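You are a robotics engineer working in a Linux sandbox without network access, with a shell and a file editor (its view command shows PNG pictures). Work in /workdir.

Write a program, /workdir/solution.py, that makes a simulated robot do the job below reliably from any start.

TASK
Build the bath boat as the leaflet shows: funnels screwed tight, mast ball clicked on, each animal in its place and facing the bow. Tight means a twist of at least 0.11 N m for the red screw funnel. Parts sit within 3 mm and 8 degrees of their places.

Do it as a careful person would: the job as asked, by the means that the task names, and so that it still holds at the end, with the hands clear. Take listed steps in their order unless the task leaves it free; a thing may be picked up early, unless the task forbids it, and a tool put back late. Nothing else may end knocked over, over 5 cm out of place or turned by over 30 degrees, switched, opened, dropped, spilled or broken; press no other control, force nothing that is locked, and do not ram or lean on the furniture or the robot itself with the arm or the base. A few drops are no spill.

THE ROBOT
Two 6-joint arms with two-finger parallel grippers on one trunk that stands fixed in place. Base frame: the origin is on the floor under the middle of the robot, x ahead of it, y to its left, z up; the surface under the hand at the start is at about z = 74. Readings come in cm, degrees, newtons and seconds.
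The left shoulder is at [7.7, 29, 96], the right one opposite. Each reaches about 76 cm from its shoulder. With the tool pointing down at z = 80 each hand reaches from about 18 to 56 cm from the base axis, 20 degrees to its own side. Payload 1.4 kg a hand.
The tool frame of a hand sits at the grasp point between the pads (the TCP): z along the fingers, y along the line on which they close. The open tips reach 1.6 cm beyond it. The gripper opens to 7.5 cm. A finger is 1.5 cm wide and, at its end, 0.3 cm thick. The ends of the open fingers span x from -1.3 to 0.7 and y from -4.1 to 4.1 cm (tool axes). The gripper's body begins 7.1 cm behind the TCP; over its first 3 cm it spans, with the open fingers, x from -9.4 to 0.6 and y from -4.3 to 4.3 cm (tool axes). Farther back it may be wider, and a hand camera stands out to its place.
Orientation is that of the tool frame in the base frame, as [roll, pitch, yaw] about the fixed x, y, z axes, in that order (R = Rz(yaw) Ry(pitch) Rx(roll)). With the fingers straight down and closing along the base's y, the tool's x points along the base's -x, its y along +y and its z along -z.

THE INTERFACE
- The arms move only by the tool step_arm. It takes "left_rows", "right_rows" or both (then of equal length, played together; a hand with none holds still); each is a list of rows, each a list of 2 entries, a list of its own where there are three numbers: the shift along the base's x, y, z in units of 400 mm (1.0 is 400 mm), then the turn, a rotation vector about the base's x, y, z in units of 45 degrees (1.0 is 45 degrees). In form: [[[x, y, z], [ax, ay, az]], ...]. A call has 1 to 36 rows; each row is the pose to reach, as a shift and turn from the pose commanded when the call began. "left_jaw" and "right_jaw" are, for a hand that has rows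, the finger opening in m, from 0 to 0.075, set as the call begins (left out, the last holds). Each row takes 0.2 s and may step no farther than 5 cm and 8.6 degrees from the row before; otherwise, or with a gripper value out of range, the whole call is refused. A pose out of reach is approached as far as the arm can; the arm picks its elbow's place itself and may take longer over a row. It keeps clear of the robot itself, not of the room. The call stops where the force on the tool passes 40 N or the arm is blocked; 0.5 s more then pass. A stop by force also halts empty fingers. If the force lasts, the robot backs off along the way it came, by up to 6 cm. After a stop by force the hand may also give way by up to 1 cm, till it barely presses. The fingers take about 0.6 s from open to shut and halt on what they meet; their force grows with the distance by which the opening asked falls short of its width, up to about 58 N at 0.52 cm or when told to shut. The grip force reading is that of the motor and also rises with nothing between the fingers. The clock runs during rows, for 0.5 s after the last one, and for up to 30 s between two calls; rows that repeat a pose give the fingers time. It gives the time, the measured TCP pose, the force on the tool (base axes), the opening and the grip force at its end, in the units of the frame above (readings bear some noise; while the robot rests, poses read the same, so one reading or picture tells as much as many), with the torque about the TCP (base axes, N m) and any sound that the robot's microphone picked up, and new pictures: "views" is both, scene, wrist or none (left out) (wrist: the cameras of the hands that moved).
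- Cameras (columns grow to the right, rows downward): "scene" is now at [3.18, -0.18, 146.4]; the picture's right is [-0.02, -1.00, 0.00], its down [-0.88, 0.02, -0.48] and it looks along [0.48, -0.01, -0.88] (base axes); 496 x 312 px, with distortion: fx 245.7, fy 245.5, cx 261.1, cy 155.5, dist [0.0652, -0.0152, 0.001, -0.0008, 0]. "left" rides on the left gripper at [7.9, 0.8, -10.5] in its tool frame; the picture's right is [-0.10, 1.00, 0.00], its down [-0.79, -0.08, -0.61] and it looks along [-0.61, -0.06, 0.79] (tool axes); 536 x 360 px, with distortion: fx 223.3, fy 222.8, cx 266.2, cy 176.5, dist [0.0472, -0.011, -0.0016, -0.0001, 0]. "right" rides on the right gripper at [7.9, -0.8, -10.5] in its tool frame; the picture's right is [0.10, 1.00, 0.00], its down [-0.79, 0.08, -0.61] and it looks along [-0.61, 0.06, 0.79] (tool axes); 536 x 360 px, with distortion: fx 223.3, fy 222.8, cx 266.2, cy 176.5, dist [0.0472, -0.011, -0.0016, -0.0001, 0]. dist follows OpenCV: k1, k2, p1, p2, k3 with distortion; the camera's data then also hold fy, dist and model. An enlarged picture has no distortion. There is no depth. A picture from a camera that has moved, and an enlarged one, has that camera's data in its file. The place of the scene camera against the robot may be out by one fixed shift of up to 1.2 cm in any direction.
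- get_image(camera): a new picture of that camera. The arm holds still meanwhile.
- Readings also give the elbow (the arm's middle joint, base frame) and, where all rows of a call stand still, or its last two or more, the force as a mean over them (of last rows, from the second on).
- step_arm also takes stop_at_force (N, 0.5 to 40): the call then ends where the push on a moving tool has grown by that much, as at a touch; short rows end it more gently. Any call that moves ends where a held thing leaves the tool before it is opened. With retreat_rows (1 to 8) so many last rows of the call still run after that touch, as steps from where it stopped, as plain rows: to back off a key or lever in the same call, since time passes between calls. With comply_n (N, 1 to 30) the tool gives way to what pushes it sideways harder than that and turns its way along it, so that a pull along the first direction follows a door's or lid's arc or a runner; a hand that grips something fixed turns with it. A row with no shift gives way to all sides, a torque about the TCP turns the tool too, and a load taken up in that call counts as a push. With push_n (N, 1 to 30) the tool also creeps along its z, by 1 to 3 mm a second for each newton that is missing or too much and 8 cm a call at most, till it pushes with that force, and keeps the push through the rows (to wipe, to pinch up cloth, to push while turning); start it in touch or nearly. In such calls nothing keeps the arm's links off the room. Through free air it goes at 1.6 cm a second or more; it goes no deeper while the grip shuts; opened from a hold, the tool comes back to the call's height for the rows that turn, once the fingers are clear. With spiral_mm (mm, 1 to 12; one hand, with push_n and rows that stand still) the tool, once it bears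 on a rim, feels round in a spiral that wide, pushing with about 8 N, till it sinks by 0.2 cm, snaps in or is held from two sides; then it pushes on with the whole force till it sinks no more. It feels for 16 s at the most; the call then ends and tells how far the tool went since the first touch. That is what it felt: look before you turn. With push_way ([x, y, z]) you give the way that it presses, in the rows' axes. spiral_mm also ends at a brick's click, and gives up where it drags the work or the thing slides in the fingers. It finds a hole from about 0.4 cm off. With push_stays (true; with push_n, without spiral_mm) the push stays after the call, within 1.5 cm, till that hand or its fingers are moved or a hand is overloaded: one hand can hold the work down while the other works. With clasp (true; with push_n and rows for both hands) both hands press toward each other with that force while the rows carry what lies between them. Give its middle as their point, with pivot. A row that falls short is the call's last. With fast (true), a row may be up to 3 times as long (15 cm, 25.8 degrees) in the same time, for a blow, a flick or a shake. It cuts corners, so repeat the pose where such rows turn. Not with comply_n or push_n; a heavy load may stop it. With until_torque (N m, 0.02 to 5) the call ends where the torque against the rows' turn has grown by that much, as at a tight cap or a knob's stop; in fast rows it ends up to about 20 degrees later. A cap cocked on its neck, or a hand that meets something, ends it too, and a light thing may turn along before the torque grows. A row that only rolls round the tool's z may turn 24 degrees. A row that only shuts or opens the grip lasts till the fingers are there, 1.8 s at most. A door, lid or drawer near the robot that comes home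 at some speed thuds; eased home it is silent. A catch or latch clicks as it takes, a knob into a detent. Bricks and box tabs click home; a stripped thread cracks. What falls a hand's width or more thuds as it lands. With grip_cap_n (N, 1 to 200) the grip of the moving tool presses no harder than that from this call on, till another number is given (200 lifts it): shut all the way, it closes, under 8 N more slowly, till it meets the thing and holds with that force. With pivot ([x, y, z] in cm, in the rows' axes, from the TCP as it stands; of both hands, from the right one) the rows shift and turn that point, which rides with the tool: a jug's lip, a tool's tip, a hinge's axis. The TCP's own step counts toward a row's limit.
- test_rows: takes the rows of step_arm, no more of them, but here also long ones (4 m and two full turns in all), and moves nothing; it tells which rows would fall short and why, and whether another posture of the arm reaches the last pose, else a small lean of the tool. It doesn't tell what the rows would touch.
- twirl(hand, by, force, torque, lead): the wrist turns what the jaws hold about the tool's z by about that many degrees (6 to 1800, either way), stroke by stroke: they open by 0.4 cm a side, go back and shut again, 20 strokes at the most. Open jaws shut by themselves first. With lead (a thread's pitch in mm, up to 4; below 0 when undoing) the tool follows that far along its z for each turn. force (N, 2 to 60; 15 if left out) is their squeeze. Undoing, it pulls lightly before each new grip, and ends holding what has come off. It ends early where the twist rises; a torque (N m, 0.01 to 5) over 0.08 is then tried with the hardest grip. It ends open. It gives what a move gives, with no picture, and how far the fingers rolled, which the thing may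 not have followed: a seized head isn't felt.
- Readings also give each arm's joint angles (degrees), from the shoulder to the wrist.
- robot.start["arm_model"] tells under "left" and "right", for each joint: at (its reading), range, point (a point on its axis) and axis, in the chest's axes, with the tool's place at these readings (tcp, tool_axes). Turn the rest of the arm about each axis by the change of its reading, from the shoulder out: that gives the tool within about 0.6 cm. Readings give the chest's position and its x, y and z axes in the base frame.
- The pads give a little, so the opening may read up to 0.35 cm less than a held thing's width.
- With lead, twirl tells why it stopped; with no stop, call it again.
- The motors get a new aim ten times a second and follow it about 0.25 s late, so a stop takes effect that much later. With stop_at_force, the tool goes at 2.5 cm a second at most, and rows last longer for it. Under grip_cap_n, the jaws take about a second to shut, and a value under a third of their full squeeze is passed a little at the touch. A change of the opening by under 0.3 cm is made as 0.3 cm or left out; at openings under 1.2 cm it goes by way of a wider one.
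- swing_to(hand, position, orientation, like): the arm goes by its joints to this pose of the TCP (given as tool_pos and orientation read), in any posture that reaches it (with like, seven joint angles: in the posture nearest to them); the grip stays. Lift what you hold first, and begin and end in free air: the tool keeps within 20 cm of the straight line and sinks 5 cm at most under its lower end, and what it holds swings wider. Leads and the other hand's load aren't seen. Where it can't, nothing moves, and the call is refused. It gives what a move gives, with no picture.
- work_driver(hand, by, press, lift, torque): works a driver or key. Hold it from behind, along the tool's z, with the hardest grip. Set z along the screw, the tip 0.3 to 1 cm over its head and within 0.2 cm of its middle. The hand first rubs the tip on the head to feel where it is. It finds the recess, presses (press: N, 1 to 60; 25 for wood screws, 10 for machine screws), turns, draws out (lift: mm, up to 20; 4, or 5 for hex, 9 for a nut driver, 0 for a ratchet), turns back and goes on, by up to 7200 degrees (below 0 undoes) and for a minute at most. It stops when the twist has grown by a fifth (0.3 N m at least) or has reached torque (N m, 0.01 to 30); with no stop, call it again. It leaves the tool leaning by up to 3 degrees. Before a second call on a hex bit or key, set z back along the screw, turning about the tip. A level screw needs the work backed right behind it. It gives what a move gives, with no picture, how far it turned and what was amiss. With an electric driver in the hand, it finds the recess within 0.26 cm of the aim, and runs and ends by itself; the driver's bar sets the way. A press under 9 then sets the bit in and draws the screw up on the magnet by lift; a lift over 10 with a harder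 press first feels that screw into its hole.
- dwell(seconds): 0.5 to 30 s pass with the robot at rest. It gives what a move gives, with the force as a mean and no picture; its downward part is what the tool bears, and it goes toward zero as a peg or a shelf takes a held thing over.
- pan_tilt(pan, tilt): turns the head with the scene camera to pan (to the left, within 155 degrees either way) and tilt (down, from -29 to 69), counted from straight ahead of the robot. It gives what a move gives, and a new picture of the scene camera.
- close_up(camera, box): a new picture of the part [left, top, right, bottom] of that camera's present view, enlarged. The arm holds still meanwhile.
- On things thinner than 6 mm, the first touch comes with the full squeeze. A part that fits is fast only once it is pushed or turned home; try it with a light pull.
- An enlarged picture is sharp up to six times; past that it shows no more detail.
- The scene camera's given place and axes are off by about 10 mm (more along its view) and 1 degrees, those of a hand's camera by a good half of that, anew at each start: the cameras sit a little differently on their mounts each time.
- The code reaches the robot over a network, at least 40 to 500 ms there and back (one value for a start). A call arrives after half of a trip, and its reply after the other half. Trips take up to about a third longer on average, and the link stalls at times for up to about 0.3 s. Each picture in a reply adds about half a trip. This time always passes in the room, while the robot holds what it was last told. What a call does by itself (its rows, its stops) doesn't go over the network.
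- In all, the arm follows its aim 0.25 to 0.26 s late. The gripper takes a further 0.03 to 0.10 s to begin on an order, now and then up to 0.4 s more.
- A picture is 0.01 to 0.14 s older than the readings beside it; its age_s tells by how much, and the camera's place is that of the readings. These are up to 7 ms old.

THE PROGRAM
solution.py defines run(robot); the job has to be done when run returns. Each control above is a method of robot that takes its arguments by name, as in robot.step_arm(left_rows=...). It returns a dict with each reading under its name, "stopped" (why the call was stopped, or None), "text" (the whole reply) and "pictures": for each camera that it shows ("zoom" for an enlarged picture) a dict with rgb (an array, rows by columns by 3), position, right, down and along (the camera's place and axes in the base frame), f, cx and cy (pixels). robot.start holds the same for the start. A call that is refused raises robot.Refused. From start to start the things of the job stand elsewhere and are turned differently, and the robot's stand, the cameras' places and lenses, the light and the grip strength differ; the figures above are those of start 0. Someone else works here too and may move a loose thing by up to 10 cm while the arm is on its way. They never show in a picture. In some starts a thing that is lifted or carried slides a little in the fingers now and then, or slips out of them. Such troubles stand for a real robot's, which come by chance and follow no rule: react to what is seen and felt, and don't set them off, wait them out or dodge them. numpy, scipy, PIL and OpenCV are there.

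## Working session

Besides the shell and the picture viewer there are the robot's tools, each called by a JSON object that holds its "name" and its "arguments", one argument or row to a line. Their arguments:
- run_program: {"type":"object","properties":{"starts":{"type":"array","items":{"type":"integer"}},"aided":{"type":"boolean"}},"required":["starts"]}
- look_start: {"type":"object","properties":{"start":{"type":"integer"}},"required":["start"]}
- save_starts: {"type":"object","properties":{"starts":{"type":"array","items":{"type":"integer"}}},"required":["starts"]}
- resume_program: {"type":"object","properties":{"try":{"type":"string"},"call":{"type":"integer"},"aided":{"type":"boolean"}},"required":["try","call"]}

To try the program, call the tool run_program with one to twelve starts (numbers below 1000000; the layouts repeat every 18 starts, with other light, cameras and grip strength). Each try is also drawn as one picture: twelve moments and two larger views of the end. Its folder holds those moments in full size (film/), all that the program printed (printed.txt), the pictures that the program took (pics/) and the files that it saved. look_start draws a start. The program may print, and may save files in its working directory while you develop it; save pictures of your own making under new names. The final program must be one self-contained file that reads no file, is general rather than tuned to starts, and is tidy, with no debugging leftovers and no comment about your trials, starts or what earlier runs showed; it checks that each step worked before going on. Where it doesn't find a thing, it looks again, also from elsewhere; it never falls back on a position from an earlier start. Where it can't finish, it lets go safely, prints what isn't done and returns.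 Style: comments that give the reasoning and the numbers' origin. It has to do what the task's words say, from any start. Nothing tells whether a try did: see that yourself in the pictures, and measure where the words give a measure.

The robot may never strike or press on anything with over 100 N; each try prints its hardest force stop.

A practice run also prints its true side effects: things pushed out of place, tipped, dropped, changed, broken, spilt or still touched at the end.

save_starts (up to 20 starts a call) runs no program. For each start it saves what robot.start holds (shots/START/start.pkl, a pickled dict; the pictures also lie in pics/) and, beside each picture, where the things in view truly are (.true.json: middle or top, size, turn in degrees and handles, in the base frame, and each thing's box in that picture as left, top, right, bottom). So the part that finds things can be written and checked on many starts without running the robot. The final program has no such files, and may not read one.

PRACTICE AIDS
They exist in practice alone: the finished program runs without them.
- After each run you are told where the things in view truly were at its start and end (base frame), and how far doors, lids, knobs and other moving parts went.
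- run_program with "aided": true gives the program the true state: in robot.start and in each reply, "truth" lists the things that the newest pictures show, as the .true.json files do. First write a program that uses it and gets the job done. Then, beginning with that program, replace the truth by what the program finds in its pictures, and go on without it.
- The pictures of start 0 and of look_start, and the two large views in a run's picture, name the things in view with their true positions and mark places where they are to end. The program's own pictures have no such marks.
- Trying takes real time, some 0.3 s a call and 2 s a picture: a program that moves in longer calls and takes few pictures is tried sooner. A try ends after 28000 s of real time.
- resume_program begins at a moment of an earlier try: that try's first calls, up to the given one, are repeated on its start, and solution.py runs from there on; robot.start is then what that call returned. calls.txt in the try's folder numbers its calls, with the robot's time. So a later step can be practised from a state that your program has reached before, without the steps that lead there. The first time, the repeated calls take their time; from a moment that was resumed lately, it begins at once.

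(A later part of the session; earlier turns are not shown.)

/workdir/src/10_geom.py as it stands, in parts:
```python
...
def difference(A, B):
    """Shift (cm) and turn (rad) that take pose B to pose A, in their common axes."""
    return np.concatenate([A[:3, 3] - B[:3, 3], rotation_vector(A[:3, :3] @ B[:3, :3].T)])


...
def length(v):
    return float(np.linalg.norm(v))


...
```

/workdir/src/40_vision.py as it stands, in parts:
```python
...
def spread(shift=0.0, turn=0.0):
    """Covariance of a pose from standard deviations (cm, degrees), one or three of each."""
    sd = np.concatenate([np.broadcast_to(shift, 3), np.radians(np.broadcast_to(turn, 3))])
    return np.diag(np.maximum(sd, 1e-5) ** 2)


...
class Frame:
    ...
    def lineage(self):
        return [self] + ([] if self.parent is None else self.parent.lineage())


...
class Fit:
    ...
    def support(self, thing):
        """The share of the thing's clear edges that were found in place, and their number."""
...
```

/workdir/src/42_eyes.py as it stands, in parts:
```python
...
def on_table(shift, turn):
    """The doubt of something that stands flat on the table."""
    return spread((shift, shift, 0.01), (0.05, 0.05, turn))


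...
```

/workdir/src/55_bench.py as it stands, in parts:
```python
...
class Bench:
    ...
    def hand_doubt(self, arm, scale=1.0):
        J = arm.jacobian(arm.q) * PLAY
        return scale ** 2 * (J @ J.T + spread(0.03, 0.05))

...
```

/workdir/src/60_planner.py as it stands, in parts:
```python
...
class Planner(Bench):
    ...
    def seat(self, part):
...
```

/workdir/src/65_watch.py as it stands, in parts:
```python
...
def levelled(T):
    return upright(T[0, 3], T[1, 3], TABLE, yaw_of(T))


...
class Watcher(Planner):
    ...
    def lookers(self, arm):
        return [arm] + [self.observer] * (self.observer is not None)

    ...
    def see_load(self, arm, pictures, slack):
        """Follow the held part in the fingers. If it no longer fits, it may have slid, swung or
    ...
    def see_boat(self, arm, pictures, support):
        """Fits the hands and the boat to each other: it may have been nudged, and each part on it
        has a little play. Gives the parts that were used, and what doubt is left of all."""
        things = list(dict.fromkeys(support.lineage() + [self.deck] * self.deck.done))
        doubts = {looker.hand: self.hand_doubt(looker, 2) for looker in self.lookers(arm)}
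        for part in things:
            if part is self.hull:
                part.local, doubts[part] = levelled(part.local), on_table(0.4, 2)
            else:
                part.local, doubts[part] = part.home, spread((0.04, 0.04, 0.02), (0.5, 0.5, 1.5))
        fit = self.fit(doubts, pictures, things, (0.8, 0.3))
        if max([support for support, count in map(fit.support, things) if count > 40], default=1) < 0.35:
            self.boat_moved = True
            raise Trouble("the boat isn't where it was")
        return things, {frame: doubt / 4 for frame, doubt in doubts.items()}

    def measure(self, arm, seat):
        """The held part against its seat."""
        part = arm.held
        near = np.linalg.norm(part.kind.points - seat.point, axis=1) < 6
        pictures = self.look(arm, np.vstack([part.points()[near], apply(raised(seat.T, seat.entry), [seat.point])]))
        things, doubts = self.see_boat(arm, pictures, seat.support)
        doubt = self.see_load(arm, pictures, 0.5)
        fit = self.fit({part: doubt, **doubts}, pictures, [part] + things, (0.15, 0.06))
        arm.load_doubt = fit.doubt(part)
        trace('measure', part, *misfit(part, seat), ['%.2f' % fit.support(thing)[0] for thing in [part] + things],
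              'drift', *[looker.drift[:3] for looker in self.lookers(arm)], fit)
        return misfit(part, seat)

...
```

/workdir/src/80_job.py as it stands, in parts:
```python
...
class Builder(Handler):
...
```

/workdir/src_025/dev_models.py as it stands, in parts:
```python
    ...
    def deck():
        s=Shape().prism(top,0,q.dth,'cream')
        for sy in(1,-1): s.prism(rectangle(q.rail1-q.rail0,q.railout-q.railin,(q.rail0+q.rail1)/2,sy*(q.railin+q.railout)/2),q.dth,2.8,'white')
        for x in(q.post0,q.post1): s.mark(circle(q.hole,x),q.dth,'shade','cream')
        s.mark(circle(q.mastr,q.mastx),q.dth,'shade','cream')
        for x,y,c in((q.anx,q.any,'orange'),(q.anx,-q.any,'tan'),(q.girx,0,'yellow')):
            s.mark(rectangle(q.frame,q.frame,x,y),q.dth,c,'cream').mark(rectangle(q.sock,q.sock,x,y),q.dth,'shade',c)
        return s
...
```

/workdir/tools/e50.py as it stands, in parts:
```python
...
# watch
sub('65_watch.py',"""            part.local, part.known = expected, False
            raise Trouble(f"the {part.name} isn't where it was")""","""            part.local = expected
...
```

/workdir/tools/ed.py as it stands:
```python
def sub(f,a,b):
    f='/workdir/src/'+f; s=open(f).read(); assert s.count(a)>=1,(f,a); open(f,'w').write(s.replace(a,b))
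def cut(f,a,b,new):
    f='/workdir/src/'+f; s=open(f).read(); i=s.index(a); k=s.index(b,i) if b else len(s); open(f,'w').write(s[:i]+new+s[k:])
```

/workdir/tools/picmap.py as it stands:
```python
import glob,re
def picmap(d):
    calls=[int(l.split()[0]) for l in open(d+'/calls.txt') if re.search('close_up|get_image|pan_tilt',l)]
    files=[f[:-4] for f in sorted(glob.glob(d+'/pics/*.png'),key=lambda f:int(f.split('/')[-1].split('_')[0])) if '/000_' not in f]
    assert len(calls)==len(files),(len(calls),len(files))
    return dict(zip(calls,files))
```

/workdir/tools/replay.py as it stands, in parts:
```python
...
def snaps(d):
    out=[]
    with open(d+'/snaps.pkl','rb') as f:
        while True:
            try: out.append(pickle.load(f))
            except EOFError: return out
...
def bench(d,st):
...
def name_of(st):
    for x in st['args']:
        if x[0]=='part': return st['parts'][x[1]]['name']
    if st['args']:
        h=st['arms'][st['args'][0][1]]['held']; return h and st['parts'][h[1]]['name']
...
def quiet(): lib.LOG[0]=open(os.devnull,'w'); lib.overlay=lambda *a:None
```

```bash
cd /workdir && cat src/40_vision.py
```

```text
# --------------------------------------------------------------------------
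# Fitting shapes to pictures
# --------------------------------------------------------------------------

def spread(shift=0.0, turn=0.0):
    """Covariance of a pose from standard deviations (cm, degrees), one or three of each."""
    sd = np.concatenate([np.broadcast_to(shift, 3), np.radians(np.broadcast_to(turn, 3))])
    return np.diag(np.maximum(sd, 1e-5) ** 2)


def about_point(doubt, lever):
    """A doubt given about a point, as that of a frame whose origin lies lever from the point."""
    M = np.eye(6)
    M[:3, 3:] = np.cross(np.eye(3), lever).T
    return M @ doubt @ M.T


class Frame:
    """A pose relative to a parent; a thing is a frame that has a shape."""

    def __init__(self, local, parent=None, shape=None):
        self.local, self.parent, self.shape = local.copy(), parent, shape

    @property
    def T(self):
        return self.local if self.parent is None else self.parent.T @ self.local

    def lineage(self):
        return [self] + ([] if self.parent is None else self.parent.lineage())


def colour_features(rgb):
    """Log brightness and two chroma axes (red-green, yellow-blue) that ignore the lighting."""
    r, g, b = rgb[..., 0], rgb[..., 1], rgb[..., 2]
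    grey = (r + g + b) / 3 + 8
    return np.stack([0.6 * np.log(grey), (r - g) / grey * 0.71, (r + g - 2 * b) / grey * 0.41], -1)


PAINT_FEATURES = colour_features(np.array(list(PAINTS.values()), np.float32))


def paint_match(features, paint):
    """0 to 1: how well the chroma suits the paint. Gloss and shade change the saturation
    much more than the hue, so the saturation is judged more loosely."""
    wanted = PAINT_FEATURES[paint][..., 1:]
    strength = np.linalg.norm(wanted, axis=-1)
    way = unit(wanted)
    along = features[..., 1] * way[..., 0] + features[..., 2] * way[..., 1]
    across = features[..., 1] * way[..., 1] - features[..., 2] * way[..., 0]
    off = np.where(strength < 0.01, np.hypot(features[..., 1], features[..., 2]), across)
    loose = np.where(paint == PAINT['stripes'], 0.6, 0.07 + 0.33 * strength)
    return np.exp(-0.5 * (((along - strength) / loose) ** 2 + (off / (0.07 + 0.08 * strength)) ** 2))


class Picture:
    """An undistorted, colour-balanced picture whose camera rides on a frame."""

    def __init__(self, data, frame, balance):
        rgb = data['rgb'].astype(np.float32)
        self.f, self.centre = float(data['f']), np.array([data['cx'], data['cy']], float)
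        if data.get('dist') is not None:
            ideal = np.array([[self.f, 0, data['cx']], [0, self.f, data['cy']], [0, 0, 1]])
            real = ideal.copy()
            real[1, 1] = data.get('fy', self.f)
            maps = cv2.initUndistortRectifyMap(real, np.array(data['dist'], float), None, ideal,
                                               rgb.shape[1::-1], cv2.CV_32FC1)
            rgb = cv2.remap(rgb, *maps, cv2.INTER_CUBIC, borderMode=cv2.BORDER_REPLICATE)
        self.rgb = cv2.GaussianBlur(np.clip(rgb, 0, 255) * balance.astype(np.float32), (0, 0), 0.7)
        self.size = np.array(rgb.shape[1::-1])
        self.frame = frame

    def pixels(self, points):
        """Pixels of points given in the camera's axes."""
        return points[..., :2] / np.maximum(points[..., 2:], 0.5) * self.f + self.centre

    def project(self, points):
        return self.pixels(apply(inverse(self.frame.T), points))

    def on_plane(self, pixel, z):
        T = self.frame.T
        pixel = np.asarray(pixel, float)
        way = np.concatenate([(pixel - self.centre) / self.f, np.ones(pixel.shape[:-1] + (1,))], -1) @ T[:3, :3].T
        return T[:3, 3] + way * (z - T[2, 3]) / np.minimum(way[..., 2:], -1e-3)

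    def colours(self, pixels):
        pixels = pixels.astype(np.float32)
        return cv2.remap(self.rgb, pixels[..., 0], pixels[..., 1], cv2.INTER_LINEAR,
                         borderMode=cv2.BORDER_REPLICATE)


def camera_pose(data):
    u, _, v = np.linalg.svd(np.column_stack([data['right'], data['down'], data['along']]))
    return pose(data['position'], u @ v)


def colour_balance(rgb):
    """Channel gains that make the many nearly grey pixels (table, walls) truly grey."""
    pixels = rgb[::3, ::3].reshape(-1, 3).astype(float)
    pixels = pixels[(pixels.mean(1) > 50) & (np.ptp(pixels, axis=1) < 0.3 * pixels.mean(1))]
    return 1 / np.median(pixels / pixels.mean(1, keepdims=True), 0) if len(pixels) else np.ones(3)


def cast(picture, things, pixels):
    """All the front faces that cover these pixels: pixel index, depth, paint, thing index."""
    view = inverse(picture.frame.T)
    hits = [(np.zeros(0, int), np.zeros(0), np.zeros(0, int), np.zeros(0, int))]
    low, high = pixels.min(0), pixels.max(0)
    for number, thing in enumerate(things):
        V = apply(view @ thing.T, thing.shape.vertices)
        P = picture.pixels(V)
        if np.any(P.min(0) > high) or np.any(P.max(0) < low):
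            continue
        corners, depth = P[thing.shape.triangles], V[thing.shape.triangles, 2]
        u, v = corners[:, 1] - corners[:, 0], corners[:, 2] - corners[:, 0]
        area = u[:, 0] * v[:, 1] - u[:, 1] * v[:, 0]
        a, b = corners.min(1), corners.max(1)
        front = np.flatnonzero((area < -1e-6) & (depth.min(1) > 1) & (a < high).all(1) & (b > low).all(1))
        near = np.flatnonzero((pixels > P.min(0)).all(1) & (pixels < P.max(0)).all(1))
        x, y = pixels[near, :1], pixels[near, 1:]
        i, k = np.nonzero((x >= a[front, 0]) & (x <= b[front, 0]) & (y >= a[front, 1]) & (y <= b[front, 1]))
        i, k = near[i], front[k]
        d = pixels[i] - corners[k, 0]
        s = (d[:, 0] * v[k, 1] - d[:, 1] * v[k, 0]) / area[k]
        t = (u[k, 0] * d[:, 1] - u[k, 1] * d[:, 0]) / area[k]
        inside = (s >= 0) & (t >= 0) & (s + t <= 1)
        i, k, s, t = i[inside], k[inside], s[inside], t[inside]
        z = 1 / ((1 - s - t) / depth[k, 0] + s / depth[k, 1] + t / depth[k, 2])
        hits.append((i, z, thing.shape.face_paint[k], np.full(len(i), number)))
    return [np.concatenate(column) for column in zip(*hits)]


def nearest_paint(count, index, depth, paint):
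    result = np.full(count, PAINT['table'])
    order = np.argsort(-depth)
    result[index[order]] = paint[order]
    return result


class Outline:
    """Points on the visible edges of one thing in one picture, and where they were found."""

    def __init__(self, picture, thing, scenery, most=260):
        self.picture, self.thing = picture, thing
        shape, T = thing.shape, inverse(picture.frame.T) @ thing.T
        ends = apply(T, shape.vertices)[shape.edges]
        facing = np.einsum('efk,ek->ef', shape.normals @ T[:3, :3].T, unit(ends[:, 0]))
        front = facing < 0
        crease = shape.sharp & (facing.max(1) < -0.12)
        border = (front[:, 0] != front[:, 1]) | (shape.sharp & front.any(1) & (facing.min(1) < -0.12) & ~crease
                                                 & (np.ptp(facing, axis=1) > 1e-6))
        P = picture.pixels(ends)
        chosen = np.flatnonzero((crease | border) & (ends[:, :, 2].min(1) > 1)
                                & (P.max(1) > 0).all(1) & (P.min(1) < picture.size).all(1))
        spans = np.linalg.norm(P[chosen, 1] - P[chosen, 0], axis=1)
        total = np.concatenate([[0], np.cumsum(spans)])
        stations = np.arange(1.5, total[-1], max(3.0, total[-1] / (8 * most)))
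        k = np.searchsorted(total, stations) - 1
        edge, share = chosen[k], (stations - total[k]) / spans[k]
        points = ends[edge, 0] + share[:, None] * (ends[edge, 1] - ends[edge, 0])
        pixels = picture.pixels(points)
        keep = np.flatnonzero((pixels > 4).all(1) & (pixels < picture.size - 5).all(1))
        keep = keep[np.linspace(0, len(keep) - 1, min(len(keep), 2 * most)).astype(int)]
        edge, share, points, pixels = edge[keep], share[keep], points[keep], pixels[keep]
        way = unit(P[edge, 1] - P[edge, 0])
        # The normal points from the better-seen face (inside) to what lies beyond the edge.
        first = facing[edge, 0] <= facing[edge, 1]
        normal = np.column_stack([-way[:, 1], way[:, 0]]) * np.where(first, 1, -1)[:, None]
        inside = shape.paints[edge, np.where(first, 0, 1)]
        outside = shape.paints[edge, np.where(first, 1, 0)]
        n = len(edge)
        hidden = np.zeros(n, bool)
        if n:
            probes = np.vstack([pixels + 0.3 * normal, pixels + 2.5 * normal, pixels - 2.5 * normal])
            i, z, paint, owner = cast(picture, scenery, probes)
            own = owner == scenery.index(thing)
            margin = np.where(own, 0.06, 0.1) + np.where(i < n, 1.5, 9) * z / picture.f
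            hidden[i[(z < points[i % n, 2] - margin) & ((i < n) | ~own)] % n] = True
            beyond = (i >= n) & (i < 2 * n)
            outside = np.where(crease[edge], outside, nearest_paint(n, i[beyond] - n, z[beyond], paint[beyond]))
        keep = ~hidden & (inside != PAINT['any'])
        self.edge, self.share, self.normal = edge[keep], share[keep], normal[keep]
        self.inside, self.outside = inside[keep], outside[keep]
        self.points = apply(inverse(T), points[keep])
        self.faint, self.border = self.inside == self.outside, ~crease[self.edge]
        self.round = ~shape.sharp[self.edge]
        self.found, self.weight = pixels[keep], np.zeros(keep.sum())
        self.scale = picture.f / np.median(points[keep, 2]) if keep.any() else 1.0   # pixels a cm
        self.reach = 3

    def search(self, distance):
        """Look that far (cm) along each normal for the step that best suits the paints on its two sides."""
        reach = self.reach = int(np.clip(distance * self.scale, 3, 36))
        pixels = self.picture.project(apply(self.thing.T, self.points))
        t = np.arange(-reach - 3, reach + 4, dtype=float)
        line = pixels[:, None] + t[None, :, None] * self.normal[:, None]
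        beside = self.normal[:, None, ::-1] * (1, -1)
        rgb = sum(self.picture.colours(line + k * beside) for k in (-1, 0, 1)) / 3
        features = colour_features(rgb)
        step = features[:, 2:-4] - features[:, 4:-2]
        size = np.linalg.norm(step, axis=2)
        expected = (PAINT_FEATURES[self.inside] - PAINT_FEATURES[self.outside]) * (0.5, 1, 1)
        agreement = np.einsum('ntk,nk->nt', step, unit(expected))
        striped = (self.inside == PAINT['stripes']) | (self.outside == PAINT['stripes'])
        agreement[striped] = np.maximum(agreement[striped], 0.5 * size[striped])
        score = np.maximum(agreement, 0) + 0.15 * size
        # Between faces of one paint only the shading differs; grain alone makes steps of 0.02.
        score = np.where(self.faint[:, None], size ** 2 / (size ** 2 + 0.04 ** 2), score / (score + 0.1))
        # Steel takes on the colours around it, and so does the rim of a glossy, round part.
        deeper = colour_features(self.picture.colours(line[:, 3:-3] - 0.25 * self.scale * self.normal[:, None]))
        mirror = np.where((self.inside == PAINT['steel'])[:, None], 0.7,
                          0.4 * self.round[:, None] * paint_match(deeper, self.inside[:, None]))
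        score *= 0.08 + np.maximum(paint_match(features[:, :-6], self.inside[:, None]), mirror)
        score *= 0.35 + 0.65 * paint_match(features[:, 6:], self.outside[:, None])
        score *= np.exp(-0.5 * (t[3:-3] / (1.2 * reach)) ** 2)
        # The edge itself is at the nearest peak of the plain gradient: chroma would bias it.
        gradient = np.linalg.norm(rgb[:, 2:] - rgb[:, :-2], axis=2)
        rows = np.arange(len(pixels))
        best = score.argmax(1)
        quality = score[rows, best]
        k = best + 1 + np.stack([gradient[rows, best + j] for j in (1, 2, 3)]).argmax(0)
        a, b, c = gradient[rows, k - 1], gradient[rows, k], gradient[rows, k + 1]
        offset = t[k + 1] + np.clip(0.5 * (a - c) / np.minimum(a - 2 * b + c, -1e-6), -0.6, 0.6)
        self.found = pixels + offset[:, None] * self.normal
        self.weight = np.clip((quality - 0.12) / 0.35, 0, 1) * ((b >= a) & (b >= c))
        self.weight *= np.where(self.faint, 0.5 if distance < 0.35 or reach <= 5 else 0.1, 1.0)

    def residuals(self):
        """Pixels from each point to its edge, the points, and how a shift of them tells on it."""
        world = apply(self.thing.T, self.points)
        C = self.picture.frame.T
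        X = apply(inverse(C), world)
        r = np.sum((self.found - self.picture.pixels(X)) * self.normal, 1)
        slope = np.column_stack([self.normal, -np.sum(self.normal * X[:, :2], 1) / X[:, 2]])
        return r, world, slope * (self.picture.f / X[:, 2:]) @ C[:3, :3].T

    def tolerance(self):
        """Pixels by which a true edge may be off: noise, and 0.15 mm of error in the shape."""
        return math.hypot(0.45, 0.015 * self.scale)


class Fit:
    """Moves frames till the things' edges lie on those of the pictures."""

    def __init__(self, doubts, views, reaches, most=260):
        """doubts: the frames that may move, each with its covariance in its parent's axes.
        views: rows of (pictures, things, other things that may hide them).
        reaches: how far (cm) edges are looked for in each round."""
        pairs = [(picture, thing, list(dict.fromkeys([*things, *others])))
                 for pictures, things, others in views for picture in pictures for thing in things]
        self.doubts, self.free = doubts, list(doubts)
        self.prior = [frame.local for frame in self.free]
        for reach in reaches:
            self.outlines = [Outline(*pair, most) for pair in pairs]
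            self.outlines = [outline for outline in self.outlines if len(outline.points) > 3]
            pairs = [pair for pair in pairs if any(pair[:2] == (o.picture, o.thing) for o in self.outlines)]
            for repeat in range(2):
                for outline in self.outlines:
                    outline.search(reach)
                for share in (1.0, 0.5, 0.3)[repeat:]:
                    self._step(share)

    def undo(self):
        for frame, prior in zip(self.free, self.prior):
            frame.local = prior

    def equations(self, outline, width):
        r, world, slope = outline.residuals()
        sigma = outline.tolerance()
        weight = outline.weight / (1 + (r / max(width * 0.6, 1.3 * sigma)) ** 2) ** 2
        # Errors along an outline are shared, so it counts as 40 independent points at most.
        weight *= min(1.0, 40 / len(r)) / sigma ** 2
        J = np.zeros((len(r), 6 * len(self.free)))
        of_thing, of_camera = outline.thing.lineage(), outline.picture.frame.lineage()
        for n, frame in enumerate(self.free):
            sign = (frame in of_thing) - (frame in of_camera)
            if sign:
                axes = np.eye(3) if frame.parent is None else frame.parent.T[:3, :3]
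                J[:, 6 * n:6 * n + 3] = sign * slope @ axes
                J[:, 6 * n + 3:6 * n + 6] = sign * np.cross(world - frame.T[:3, 3], slope) @ axes
        return J, r, weight

    def prior_equations(self):
        H, g = np.zeros((6 * len(self.free),) * 2), np.zeros(6 * len(self.free))
        for n, (frame, prior) in enumerate(zip(self.free, self.prior)):
            block = slice(6 * n, 6 * n + 6)
            H[block, block] = np.linalg.inv(self.doubts[frame])
            g[block] = H[block, block] @ difference(prior, frame.local)
        return H, g

    def _step(self, share):
        H, g = self.prior_equations()
        for outline in self.outlines:
            J, r, weight = self.equations(outline, share * outline.reach)
            # Blur or the model may make a whole outline too wide: that much is not read as depth.
            rim = weight * outline.border
            wider = J.T @ rim / (rim.sum() + (0.7 * outline.tolerance()) ** -2)
            H += J.T @ (J * weight[:, None]) - np.outer(wider, J.T @ rim)
            g += J.T @ (r * weight) - wider * (rim @ r)
        self.information = H
        for frame, d in zip(self.free, np.linalg.solve(H, g).reshape(-1, 6)):
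            frame.local = nudged(frame.local, d)

    def doubt(self, frame):
        n = 6 * self.free.index(frame)
        return np.linalg.inv(self.information)[n:n + 6, n:n + 6]

    def support(self, thing):
        """The share of the thing's clear edges that were found in place, and their number."""
        good = count = 0.0
        for outline in self.outlines:
            if outline.thing is thing:
                worth = np.where(outline.faint, 0.15, 1.0)
                close = np.abs(outline.residuals()[0]) < 2.5 * outline.tolerance()
                good += np.sum(worth * (close & (outline.weight > 0.2)))
                count += worth.sum()
        return good / max(count, 8.0), count


def seek(picture, thing, others, radius, yaws=(0,), grain=0.12):
    """Coarse search: slides the thing's outline over the picture, within radius (cm) of where
    it is thought to be and turned by each of the yaws. Gives (score, pose), the best first."""
    start = thing.local.copy()
    middle = thing.shape.vertices.mean(0)
    pivot = apply(start, (0, 0, middle[2]))
    distance = length(apply(thing.T, middle) - picture.frame.T[:3, 3])
    step = max(1.0, grain * picture.f / distance)
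    small = cv2.resize(picture.rgb, None, fx=1 / step, fy=1 / step, interpolation=cv2.INTER_AREA)
    n = int(radius * picture.f / distance / step) + 1
    features = np.pad(colour_features(small), ((n + 3, n + 3), (n + 3, n + 3), (0, 0)), mode='edge')
    matches, results = {}, []
    scenery = [thing] + [other for other in others if other is not thing]
    penalty = 1 - 0.1 * np.add.outer(*[np.linspace(-1, 1, 2 * n + 1, dtype=np.float32) ** 2] * 2)
    for yaw in yaws:
        thing.local = upright(*pivot, yaw) @ pose(-pivot) @ start
        outline = Outline(picture, thing, scenery, 45)
        clear = np.flatnonzero(~outline.faint)
        if len(clear) < 8:
            continue
        total = np.zeros((2 * n + 1, 2 * n + 1), np.float32)
        for k in clear:
            inside, outside = outline.inside[k], outline.outside[k]
            if (inside, outside) not in matches:
                way = unit((PAINT_FEATURES[inside] - PAINT_FEATURES[outside]) * (0.5, 1, 1))
                matches[inside, outside] = (paint_match(features, inside).astype(np.float32),
                                            (features @ way).astype(np.float32))
            match, contrast = matches[inside, outside]
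            a, b = [np.s_[y:y + 2 * n + 1, x:x + 2 * n + 1] for x, y in
                    (np.rint((outline.found[k] + 0.5) / step + 2.5 + s * outline.normal[k]).astype(int)
                     for s in (-1.2, 1.2))]
            rise = np.maximum(contrast[a] - contrast[b], 0)
            total += match[a] * rise / (rise + 0.1)
        total *= penalty / len(clear)
        y, x = np.unravel_index(total.argmax(), total.shape)
        here = apply(thing.T, middle)
        there = picture.on_plane(picture.project(here) + step * np.array([x - n, y - n]), here[2])
        results.append((float(total[y, x]), shifted(thing.T, there - here)))
    thing.local = start
    return sorted(results, key=lambda result: -result[0])
```

```bash
cd /workdir/tools && cat > t44.py <<'E'
from replay import *
import lib,time
quiet()
def variant(kind):
    def see_boat(self, arm, pictures, support):
        things = list(dict.fromkeys(support.lineage() + [self.deck] * self.deck.done))
        if 'c' in kind and support is self.hull: things += [p for p in self.parts if p.done and p.name=='cabin']
        doubts = {looker.hand: self.hand_doubt(looker, 2) for looker in self.lookers(arm)}
        for part in things:
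            if part is self.hull:
                part.local, doubts[part] = levelled(part.local), on_table(0.4, 2)
            else:
                part.local, doubts[part] = part.home, spread((0.04, 0.04, 0.02), (0.5, 0.5, 1.5))
        extra=[]
        if 'h' in kind and arm.held: extra+=[arm.held]
        if 'f' in kind: extra+=arm.fingers
        fit = self.fit(doubts, pictures, things+extra, (0.8, 0.3))
        return things, {frame: doubt / 4 for frame, doubt in doubts.items()}
    return see_boat
out=[]
lib.trace=lambda what,*a: out.append(a) if what=='measure' else None
import sys
for run,names in (('43',('roof',)),('37',('roof','funnel')),('48',('fox head',))):
  d='/workdir/runs/031_start'+run
  S=[s for s in snaps(d) if s['what']=='measure' and name_of(s) in names][:5]
  for st in S:
    for kind in ('','c','h','f','ch'):
        Builder.see_boat=variant(kind)
        B,args,kw=bench(d,st); t=time.time()
        try: B.measure(*args)
        except Trouble as e: print(e); continue
        a=out[-1]; print(run,st['n'],'%-3s'%kind,a[0].name,a[1].round(2),'%.1f %.1f'%a[2:4],' '.join(a[4]),a[6].round(2),a[7].round(2) if len(a)>8 else '','%.1fs'%(time.time()-t))
E
python t44.py 2>&1 | tail -80
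```

```text
43 358     roof [-0.93 -0.03  2.87] 1.4 1.3 0.49 0.88 0.68 [ 0.18  0.47 -0.58] [-0.05 -0.16 -0.2 ] 1.7s
43 358 c   roof [-0.11 -0.08  3.35] 0.5 0.2 0.69 0.93 0.73 0.65 [ 0.   -0.04 -0.1 ] [-0.08  0.01 -0.13] 2.5s
43 358 h   roof [-0.13 -0.05  3.34] 0.7 0.4 0.87 0.90 0.76 [-0.05 -0.   -0.08] [-0.11  0.01 -0.15] 0.9s
43 358 f   roof [-0.15 -0.04  3.26] 0.6 0.4 0.74 0.90 0.67 [-0.09 -0.05 -0.19] [-0.12  0.02 -0.25] 1.9s
43 358 ch  roof [-0.1  -0.07  3.36] 0.7 0.1 0.85 0.86 0.76 0.66 [-0.06 -0.03 -0.07] [-0.1  -0.   -0.14] 1.1s
43 363     roof [0.16 0.05 3.15] 0.3 -0.1 0.44 0.90 0.71 [ 0.32  0.39 -0.59] [-0.05 -0.13 -0.21] 2.3s
43 363 c   roof [0.5  0.05 3.42] 0.3 -0.4 0.45 0.88 0.66 0.52 [ 0.2   0.18 -0.33] [-0.08 -0.03 -0.19] 1.9s
43 363 h   roof [0.69 0.03 3.54] 0.8 -0.5 0.82 0.86 0.50 [ 0.1  -0.06 -0.21] [-0.1  -0.02 -0.34] 0.8s
43 363 f   roof [0.62 0.08 3.5 ] 0.8 -0.2 0.56 0.83 0.62 [ 0.   -0.03 -0.29] [-0.13  0.03 -0.33] 2.3s
43 363 ch  roof [ 0.74 -0.    3.72] 0.9 -1.0 0.81 0.87 0.78 0.67 [ 0.05 -0.05 -0.03] [-0.1  -0.03 -0.17] 1.2s
43 368     roof [ 0.01 -0.09  3.2 ] 0.6 -0.3 0.44 0.90 0.71 [ 0.37  0.32 -0.61] [-0.03 -0.13 -0.24] 2.1s
43 368 c   roof [ 0.49 -0.12  3.42] 0.8 -0.7 0.49 0.92 0.66 0.57 [ 0.22  0.03 -0.37] [-0.07 -0.01 -0.23] 3.0s
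43 368 h   roof [ 0.43 -0.09  3.49] 1.1 -0.4 0.81 0.90 0.46 [ 0.12 -0.1  -0.31] [-0.1  -0.04 -0.44] 0.9s
43 368 f   roof [ 0.38 -0.05  3.46] 1.2 -0.1 0.56 0.90 0.54 [ 0.07 -0.06 -0.4 ] [-0.12  0.01 -0.41] 0.9s
43 368 ch  roof [ 0.52 -0.14  3.72] 1.1 -1.2 0.82 0.87 0.45 0.67 [ 0.13 -0.03 -0.09] [-0.1  -0.04 -0.24] 1.1s
43 373     roof [-0.02  0.13  2.03] 0.8 -0.3 0.29 0.75 0.76 [ 0.35  0.2  -0.57] [-0.05 -0.12 -0.23] 2.5s
43 373 c   roof [ 0.15 -0.11  2.01] 0.5 0.6 0.41 0.38 0.73 0.51 [ 0.32  0.15 -0.46] [ 0.03 -0.14 -0.32] 2.3s
43 373 h   roof [0.33 0.14 1.95] 0.7 -0.3 0.82 0.88 0.42 [ 0.26 -0.02 -0.5 ] [-0.14 -0.12 -0.54] 1.0s
43 373 f   roof [0.13 0.24 2.01] 0.9 0.2 0.52 0.90 0.59 [ 0.1   0.08 -0.55] [-0.17 -0.06 -0.4 ] 2.3s
43 373 ch  roof [0.41 0.02 2.28] 0.1 0.8 0.75 0.85 0.45 0.58 [ 0.27  0.07 -0.21] [-0.09  0.05 -0.44] 1.1s
43 378     roof [1.12 0.61 1.79] 1.9 0.9 0.44 0.71 0.63 [ 0.42  0.19 -0.57] [-0.   -0.19 -0.28] 1.9s
43 378 c   roof [1.46 0.63 2.32] 1.6 0.3 0.53 0.87 0.49 0.63 [ 0.21 -0.18 -0.16] [-0.03  0.   -0.31] 2.0s
43 378 h   roof [1.45 0.57 2.1 ] 1.7 0.9 0.45 0.66 0.51 [-0.2  -0.48 -0.32] [-0.15  0.24 -0.35] 2.9s
43 378 f   roof [1.46 0.64 2.18] 1.2 0.5 0.54 0.88 0.55 [ 0.05 -0.26 -0.28] [-0.1  -0.01 -0.44] 2.2s
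43 378 ch  roof [1.63 0.48 2.4 ] 1.0 -0.7 0.61 0.93 0.62 0.68 [ 0.   -0.03 -0.16] [-0.12  0.19 -0.21] 2.0s
37 423     roof [-0.06 -0.18  3.13] 0.9 -0.2 0.73 0.80 0.66 [-0.07 -0.08 -0.11] [ 0.01  0.08 -0.08] 1.5s
37 423 c   roof [-0.06 -0.19  3.15] 0.8 -0.1 0.72 0.78 0.67 0.46 [-0.08 -0.07 -0.1 ] [ 0.04  0.01 -0.06] 1.6s
37 423 h   roof [-0.08 -0.19  3.13] 0.7 -0.2 0.75 0.81 0.67 [-0.05 -0.08 -0.1 ] [ 0.05 -0.03 -0.15] 1.4s
37 423 f   roof [-0.07 -0.18  3.13] 0.9 -0.2 0.75 0.80 0.66 [-0.03 -0.06 -0.09] [ 0.02  0.11 -0.08] 1.5s
37 423 ch  roof [-0.07 -0.19  3.15] 0.7 -0.1 0.78 0.81 0.67 0.46 [-0.05 -0.06 -0.09] [ 0.07 -0.04 -0.12] 1.6s
37 428     roof [-0.05 -0.05  3.12] 0.3 0.1 0.72 0.83 0.67 [-0.04 -0.12 -0.07] [-0.03  0.12 -0.14] 0.8s
37 428 c   roof [-0.04 -0.06  3.14] 0.2 0.2 0.74 0.83 0.69 0.46 [-0.04 -0.1  -0.07] [ 0.01  0.05 -0.12] 0.9s
37 428 h   roof [-0.05 -0.05  3.12] 0.2 0.1 0.78 0.83 0.66 [-0.04 -0.11 -0.07] [-0.01  0.09 -0.15] 0.7s
37 428 f   roof [-0.05 -0.05  3.12] 0.2 0.1 0.77 0.81 0.68 [-0.03 -0.09 -0.06] [-0.01  0.11 -0.15] 0.8s
37 428 ch  roof [-0.03 -0.05  3.13] 0.2 0.2 0.78 0.80 0.68 0.48 [-0.03 -0.08 -0.07] [ 0.02  0.07 -0.13] 1.1s
37 433     roof [-0.03 -0.07  1.85] 0.4 0.1 0.72 0.56 0.65 [-0.06 -0.1  -0.03] [-0.02  0.07 -0.09] 0.7s
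37 433 c   roof [-0.04 -0.04  1.86] 0.3 0.1 0.78 0.54 0.66 0.58 [-0.08 -0.07 -0.04] [ 0.   -0.03 -0.09] 0.8s
37 433 h   roof [-0.03 -0.07  1.82] 0.4 0.1 0.72 0.63 0.66 [-0.04 -0.12 -0.05] [-0.01  0.03 -0.18] 0.7s
37 433 f   roof [-0.05 -0.07  1.86] 0.4 0.1 0.76 0.63 0.65 [-0.09 -0.09 -0.02] [ 0.01 -0.03 -0.1 ] 0.8s
37 433 ch  roof [-0.03 -0.04  1.85] 0.3 0.2 0.79 0.57 0.66 0.59 [-0.08 -0.07 -0.03] [ 0.01 -0.06 -0.13] 1.1s
37 480     funnel [-0.09  0.01  2.04] 1.0 0.0 0.80 0.71 0.70 [ 0.07 -0.07 -0.03] [ 0.17 -0.21 -0.06] 0.9s
37 480 c   funnel [-0.07  0.01  2.04] 0.9 0.0 0.80 0.74 0.70 0.36 [ 0.1  -0.09  0.  ] [ 0.19 -0.19 -0.04] 0.9s
37 480 h   funnel [-0.07  0.01  2.05] 0.7 0.0 0.83 0.72 0.74 [ 0.11 -0.07 -0.07] [ 0.18 -0.13 -0.02] 0.9s
37 480 f   funnel [-0.07  0.    2.03] 1.0 0.0 0.81 0.73 0.71 [ 0.08 -0.1   0.01] [ 0.2  -0.13 -0.04] 0.9s
37 480 ch  funnel [-0.04  0.02  2.06] 0.7 0.0 0.83 0.72 0.72 0.35 [ 0.1  -0.07 -0.08] [ 0.17 -0.09 -0.01] 0.9s
37 485     funnel [0.03 0.09 2.16] 0.6 0.0 0.82 0.72 0.70 [ 0.24 -0.05  0.02] [ 0.24 -0.28 -0.07] 1.0s
37 485 c   funnel [0.05 0.09 2.17] 0.6 0.0 0.84 0.73 0.69 0.41 [ 0.22 -0.08  0.03] [ 0.23 -0.21 -0.07] 0.8s
37 485 h   funnel [0.03 0.09 2.16] 0.5 0.0 0.82 0.75 0.71 [ 0.22 -0.06  0.01] [ 0.22 -0.22 -0.06] 0.8s
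37 485 f   funnel [0.   0.07 2.15] 0.5 0.0 0.83 0.71 0.72 [ 0.21 -0.06  0.02] [ 0.23 -0.16 -0.05] 0.8s
37 485 ch  funnel [0.03 0.08 2.16] 0.7 0.0 0.82 0.73 0.70 0.41 [ 0.24 -0.07  0.01] [ 0.24 -0.17 -0.05] 0.9s
48 1301     fox head [0.1  0.27 1.71] 2.2 5.6 0.51 0.50 0.82 0.39 [ 0.06 -0.01 -0.14] [-0.07 -0.1   0.11] 3.3s
48 1301 c   fox head [0.1  0.27 1.71] 2.2 5.6 0.51 0.50 0.82 0.39 [ 0.06 -0.01 -0.14] [-0.07 -0.1   0.11] 3.6s
48 1301 h   fox head [0.15 0.31 1.68] 1.3 2.4 0.52 0.46 0.83 0.52 [ 0.08 -0.07 -0.15] [-0.05 -0.04  0.11] 3.8s
48 1301 f   fox head [0.16 0.26 1.57] 1.5 2.4 0.47 0.60 0.80 0.50 [ 0.08  0.09 -0.14] [-0.08 -0.19 -0.12] 3.8s
48 1301 ch  fox head [0.15 0.31 1.68] 1.3 2.4 0.52 0.46 0.83 0.52 [ 0.08 -0.07 -0.15] [-0.05 -0.04  0.11] 3.2s
48 1306     fox head [ 0.   -0.07  1.47] 1.0 0.5 0.44 0.46 0.78 0.66 [ 0.12  0.03 -0.09] [-0.09 -0.11  0.06] 3.1s
48 1306 c   fox head [ 0.   -0.07  1.47] 1.0 0.5 0.44 0.46 0.78 0.66 [ 0.12  0.03 -0.09] [-0.09 -0.11  0.06] 3.2s
48 1306 h   fox head [ 0.01 -0.02  1.48] 2.0 -0.3 0.47 0.47 0.78 0.76 [ 0.14 -0.05 -0.09] [-0.06 -0.02  0.13] 3.3s
48 1306 f   fox head [-0.02 -0.08  1.39] 1.4 -1.2 0.44 0.57 0.79 0.64 [ 0.14  0.12 -0.1 ] [-0.09 -0.21 -0.13] 3.6s
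48 1306 ch  fox head [ 0.01 -0.02  1.48] 2.0 -0.3 0.47 0.47 0.78 0.76 [ 0.14 -0.05 -0.09] [-0.06 -0.02  0.13] 3.4s
48 1311     fox head [-0.01  0.05  0.71] 0.8 -0.6 0.47 0.61 0.78 0.64 [ 0.13  0.06 -0.07] [-0.06 -0.15 -0.02] 3.2s
48 1311 c   fox head [-0.01  0.05  0.71] 0.8 -0.6 0.47 0.61 0.78 0.64 [ 0.13  0.06 -0.07] [-0.06 -0.15 -0.02] 3.2s
48 1311 h   fox head [-0.01  0.05  0.72] 0.9 0.1 0.45 0.58 0.77 0.52 [ 0.13  0.02 -0.07] [-0.05 -0.07  0.04] 4.1s
48 1311 f   fox head [0.01 0.05 0.69] 0.9 -0.1 0.45 0.61 0.79 0.50 [ 0.16  0.15 -0.08] [-0.06 -0.25 -0.09] 3.5s
48 1311 ch  fox head [-0.01  0.05  0.72] 0.9 0.1 0.45 0.58 0.77 0.52 [ 0.13  0.02 -0.07] [-0.05 -0.07  0.04] 3.5s
48 1316     fox head [-0.  -0.   0.7] 1.3 0.9 0.44 0.55 0.75 0.52 [ 0.13  0.1  -0.06] [-0.06 -0.18 -0.11] 3.4s
48 1316 c   fox head [-0.  -0.   0.7] 1.3 0.9 0.44 0.55 0.75 0.52 [ 0.13  0.1  -0.06] [-0.06 -0.18 -0.11] 3.0s
48 1316 h   fox head [-0.02  0.    0.71] 1.4 0.8 0.44 0.57 0.73 0.50 [ 0.14  0.05 -0.06] [-0.04 -0.09 -0.05] 3.1s
48 1316 f   fox head [0.02 0.02 0.68] 1.4 0.6 0.44 0.57 0.73 0.50 [ 0.15  0.18 -0.07] [-0.07 -0.29 -0.18] 3.6s
48 1316 ch  fox head [-0.02  0.    0.71] 1.4 0.8 0.44 0.57 0.73 0.50 [ 0.14  0.05 -0.06] [-0.04 -0.09 -0.05] 3.1s
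48 1321     fox head [-0.24 -0.39  0.89] 3.0 17.1 0.62 0.66 0.74 0.00 [ 0.17  0.1  -0.01] [-0.04 -0.19 -0.1 ] 3.1s
48 1321 c   fox head [-0.24 -0.39  0.89] 3.0 17.1 0.62 0.66 0.74 0.00 [ 0.17  0.1  -0.01] [-0.04 -0.19 -0.1 ] 2.4s
48 1321 h   fox head [-0.26 -0.39  0.9 ] 3.1 17.0 0.64 0.63 0.73 0.38 [ 0.16  0.04 -0.02] [-0.02 -0.11 -0.06] 2.1s
48 1321 f   fox head [-0.22 -0.39  0.87] 3.0 17.2 0.61 0.64 0.73 0.50 [ 0.19  0.14 -0.02] [-0.04 -0.26 -0.16] 3.5s
48 1321 ch  fox head [-0.26 -0.39  0.9 ] 3.1 17.0 0.64 0.63 0.73 0.38 [ 0.16  0.04 -0.02] [-0.02 -0.11 -0.06] 2.0s
```

```bash
cd /workdir/tools && python - <<'E'
from ed import *
sub('65_watch.py','''        """Fits the hands and the boat to each other: it may have been nudged, and each part on it
        has a little play. Gives the parts that were used, and what doubt is left of all."""''',
'''        """Fits the hands and the boat to each other: it may have been nudged, and each part on it
        has a little play. A held part ties the two hands together. Gives the boat's parts that
        were used, and what doubt is left of all."""''')
sub('65_watch.py','''        fit = self.fit(doubts, pictures, things, (0.8, 0.3))
''','''        fit = self.fit(doubts, pictures, things + [part for part in self.parts if part.parent is arm.hand], (0.8, 0.3))
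''')
sub('65_watch.py','''        things, doubts = self.see_boat(arm, pictures, seat.support)
        doubt = self.see_load(arm, pictures, 0.5)
''','''        things, doubts = self.see_boat(arm, pictures, seat.support)
        grip, doubt = part.local, self.see_load(arm, pictures, 0.5)
        if length(difference(part.local, grip)[:3]) > 0.25:   # it has slipped, which has misled the first fit
            self.see_boat(arm, pictures, seat.support)
''')
E
cat lib.py; cat > t45.py <<'E'
from replay import *
import lib,time,sys,re
quiet()
new=Builder.see_boat
def old(self, arm, pictures, support):
        things = list(dict.fromkeys(support.lineage() + [self.deck] * self.deck.done))
        doubts = {looker.hand: self.hand_doubt(looker, 2) for looker in self.lookers(arm)}
        for part in things:
            if part is self.hull:
                part.local, doubts[part] = levelled(part.local), on_table(0.4, 2)
            else:
                part.local, doubts[part] = part.home, spread((0.04, 0.04, 0.02), (0.5, 0.5, 1.5))
        fit = self.fit(doubts, pictures, things, (0.8, 0.3))
        return things, {frame: doubt / 4 for frame, doubt in doubts.items()}
out=[]
lib.trace=lambda what,*a: out.append(a) if what=='measure' else None
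res=[]
for run in sys.argv[1:]:
  d='/workdir/runs/031_start'+run
  S=snaps(d)
  for i,st in enumerate(S):
    if st['what']!='measure' or S[i+1]['what']=='measure': continue   # the last measure of each placement: entered
    row=[]
    for f in (old,new):
        Builder.see_boat=f
        B,args,kw=bench(d,st)
        try: B.measure(*args)
        except Trouble as e: row.append([np.nan]*8); continue
        a=out[-1]; row.append([*a[1],a[2],a[3],float(a[4][0]),float(a[4][1]),float(a[4][-1])])
    res.append((run,st['n'],name_of(st),np.array(row)))
pickle.dump(res,open('/workdir/off/t45_%s.pkl'%sys.argv[1],'wb'))
E
(python t45.py 37 38 39 40 41 42 > /tmp/a.txt 2>&1 &  python t45.py 43 44 45 46 47 48 > /tmp/b.txt 2>&1; wait); tail -3 /tmp/a.txt /tmp/b.txt
```

```text
import sys,pickle,json,time,glob,os
os.environ.setdefault('OPENBLAS_NUM_THREADS','1')
sys.path.insert(0,'/workdir/tools')
from sheet import sheet
for f in sorted(glob.glob('/workdir/src/[0-9][0-9]_*.py')): exec(compile(open(f).read(),f,'exec'))
np.set_printoptions(precision=2,suppress=True,linewidth=170)
def read(r,s):
    a,b,c=r[s+'_orientation']; return pose(r[s+'_tool_pos'],about('z',c)@about('y',b)@about('x',a))
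def truth(n):
    th={}
    for c in ['scene','left','right']:
        for t in json.load(open(f'/workdir/shots/{n}/pics/000_{c}.true.json'))['things']: th[(t['name'],tuple(t['centre']))]=t
    return list(th.values())
NAMES={'blue boat hull':'hull','steel ballast bar':'ballast','red paddle wheel':'wheel','cream boat deck':'deck','white boat cabin':'cabin','green cabin roof':'roof','brown boat mast':'mast','striped lifebuoy':'buoy','yellow pennant':'pennant','red screw funnel':'funnel','red mast ball':'ball'}
OFFS={'hull':-2.25,'pennant':-1.4,'fox head':.5,'giraffe head':.4,'lion head':.15}
def true_pose(t):
    n=NAMES.get(t['name'],t['name']); return n,upright(t['centre'][0],t['centre'][1],74,t['yaw'])@pose((-OFFS.get(n,0),0,0))
def draw(pic,outlines,zoom=1,gamma=.7):
    im=(255*(np.clip(pic.rgb,0,255)/255)**gamma).astype(np.uint8)
    if zoom!=1: im=cv2.resize(im,None,fx=zoom,fy=zoom,interpolation=cv2.INTER_CUBIC)
    for o in outlines:
        if o.picture is not pic: continue
        px=pic.project(apply(o.thing.T,o.points)); r=o.residuals()[0]; ok=(abs(r)<2.5*o.tolerance())&(o.weight>.2)
        for (u,v),k in zip((px+.5)*zoom,ok):
            u,v=int(u),int(v); im[max(v-(zoom>1),0):v+1,max(u-(zoom>1),0):u+1]=(0,255,0) if k else (255,0,255)
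    return im
Still running in the background as job /tmp/bash_jobs.1000/6c863a0ede6e (pid 10339).
```

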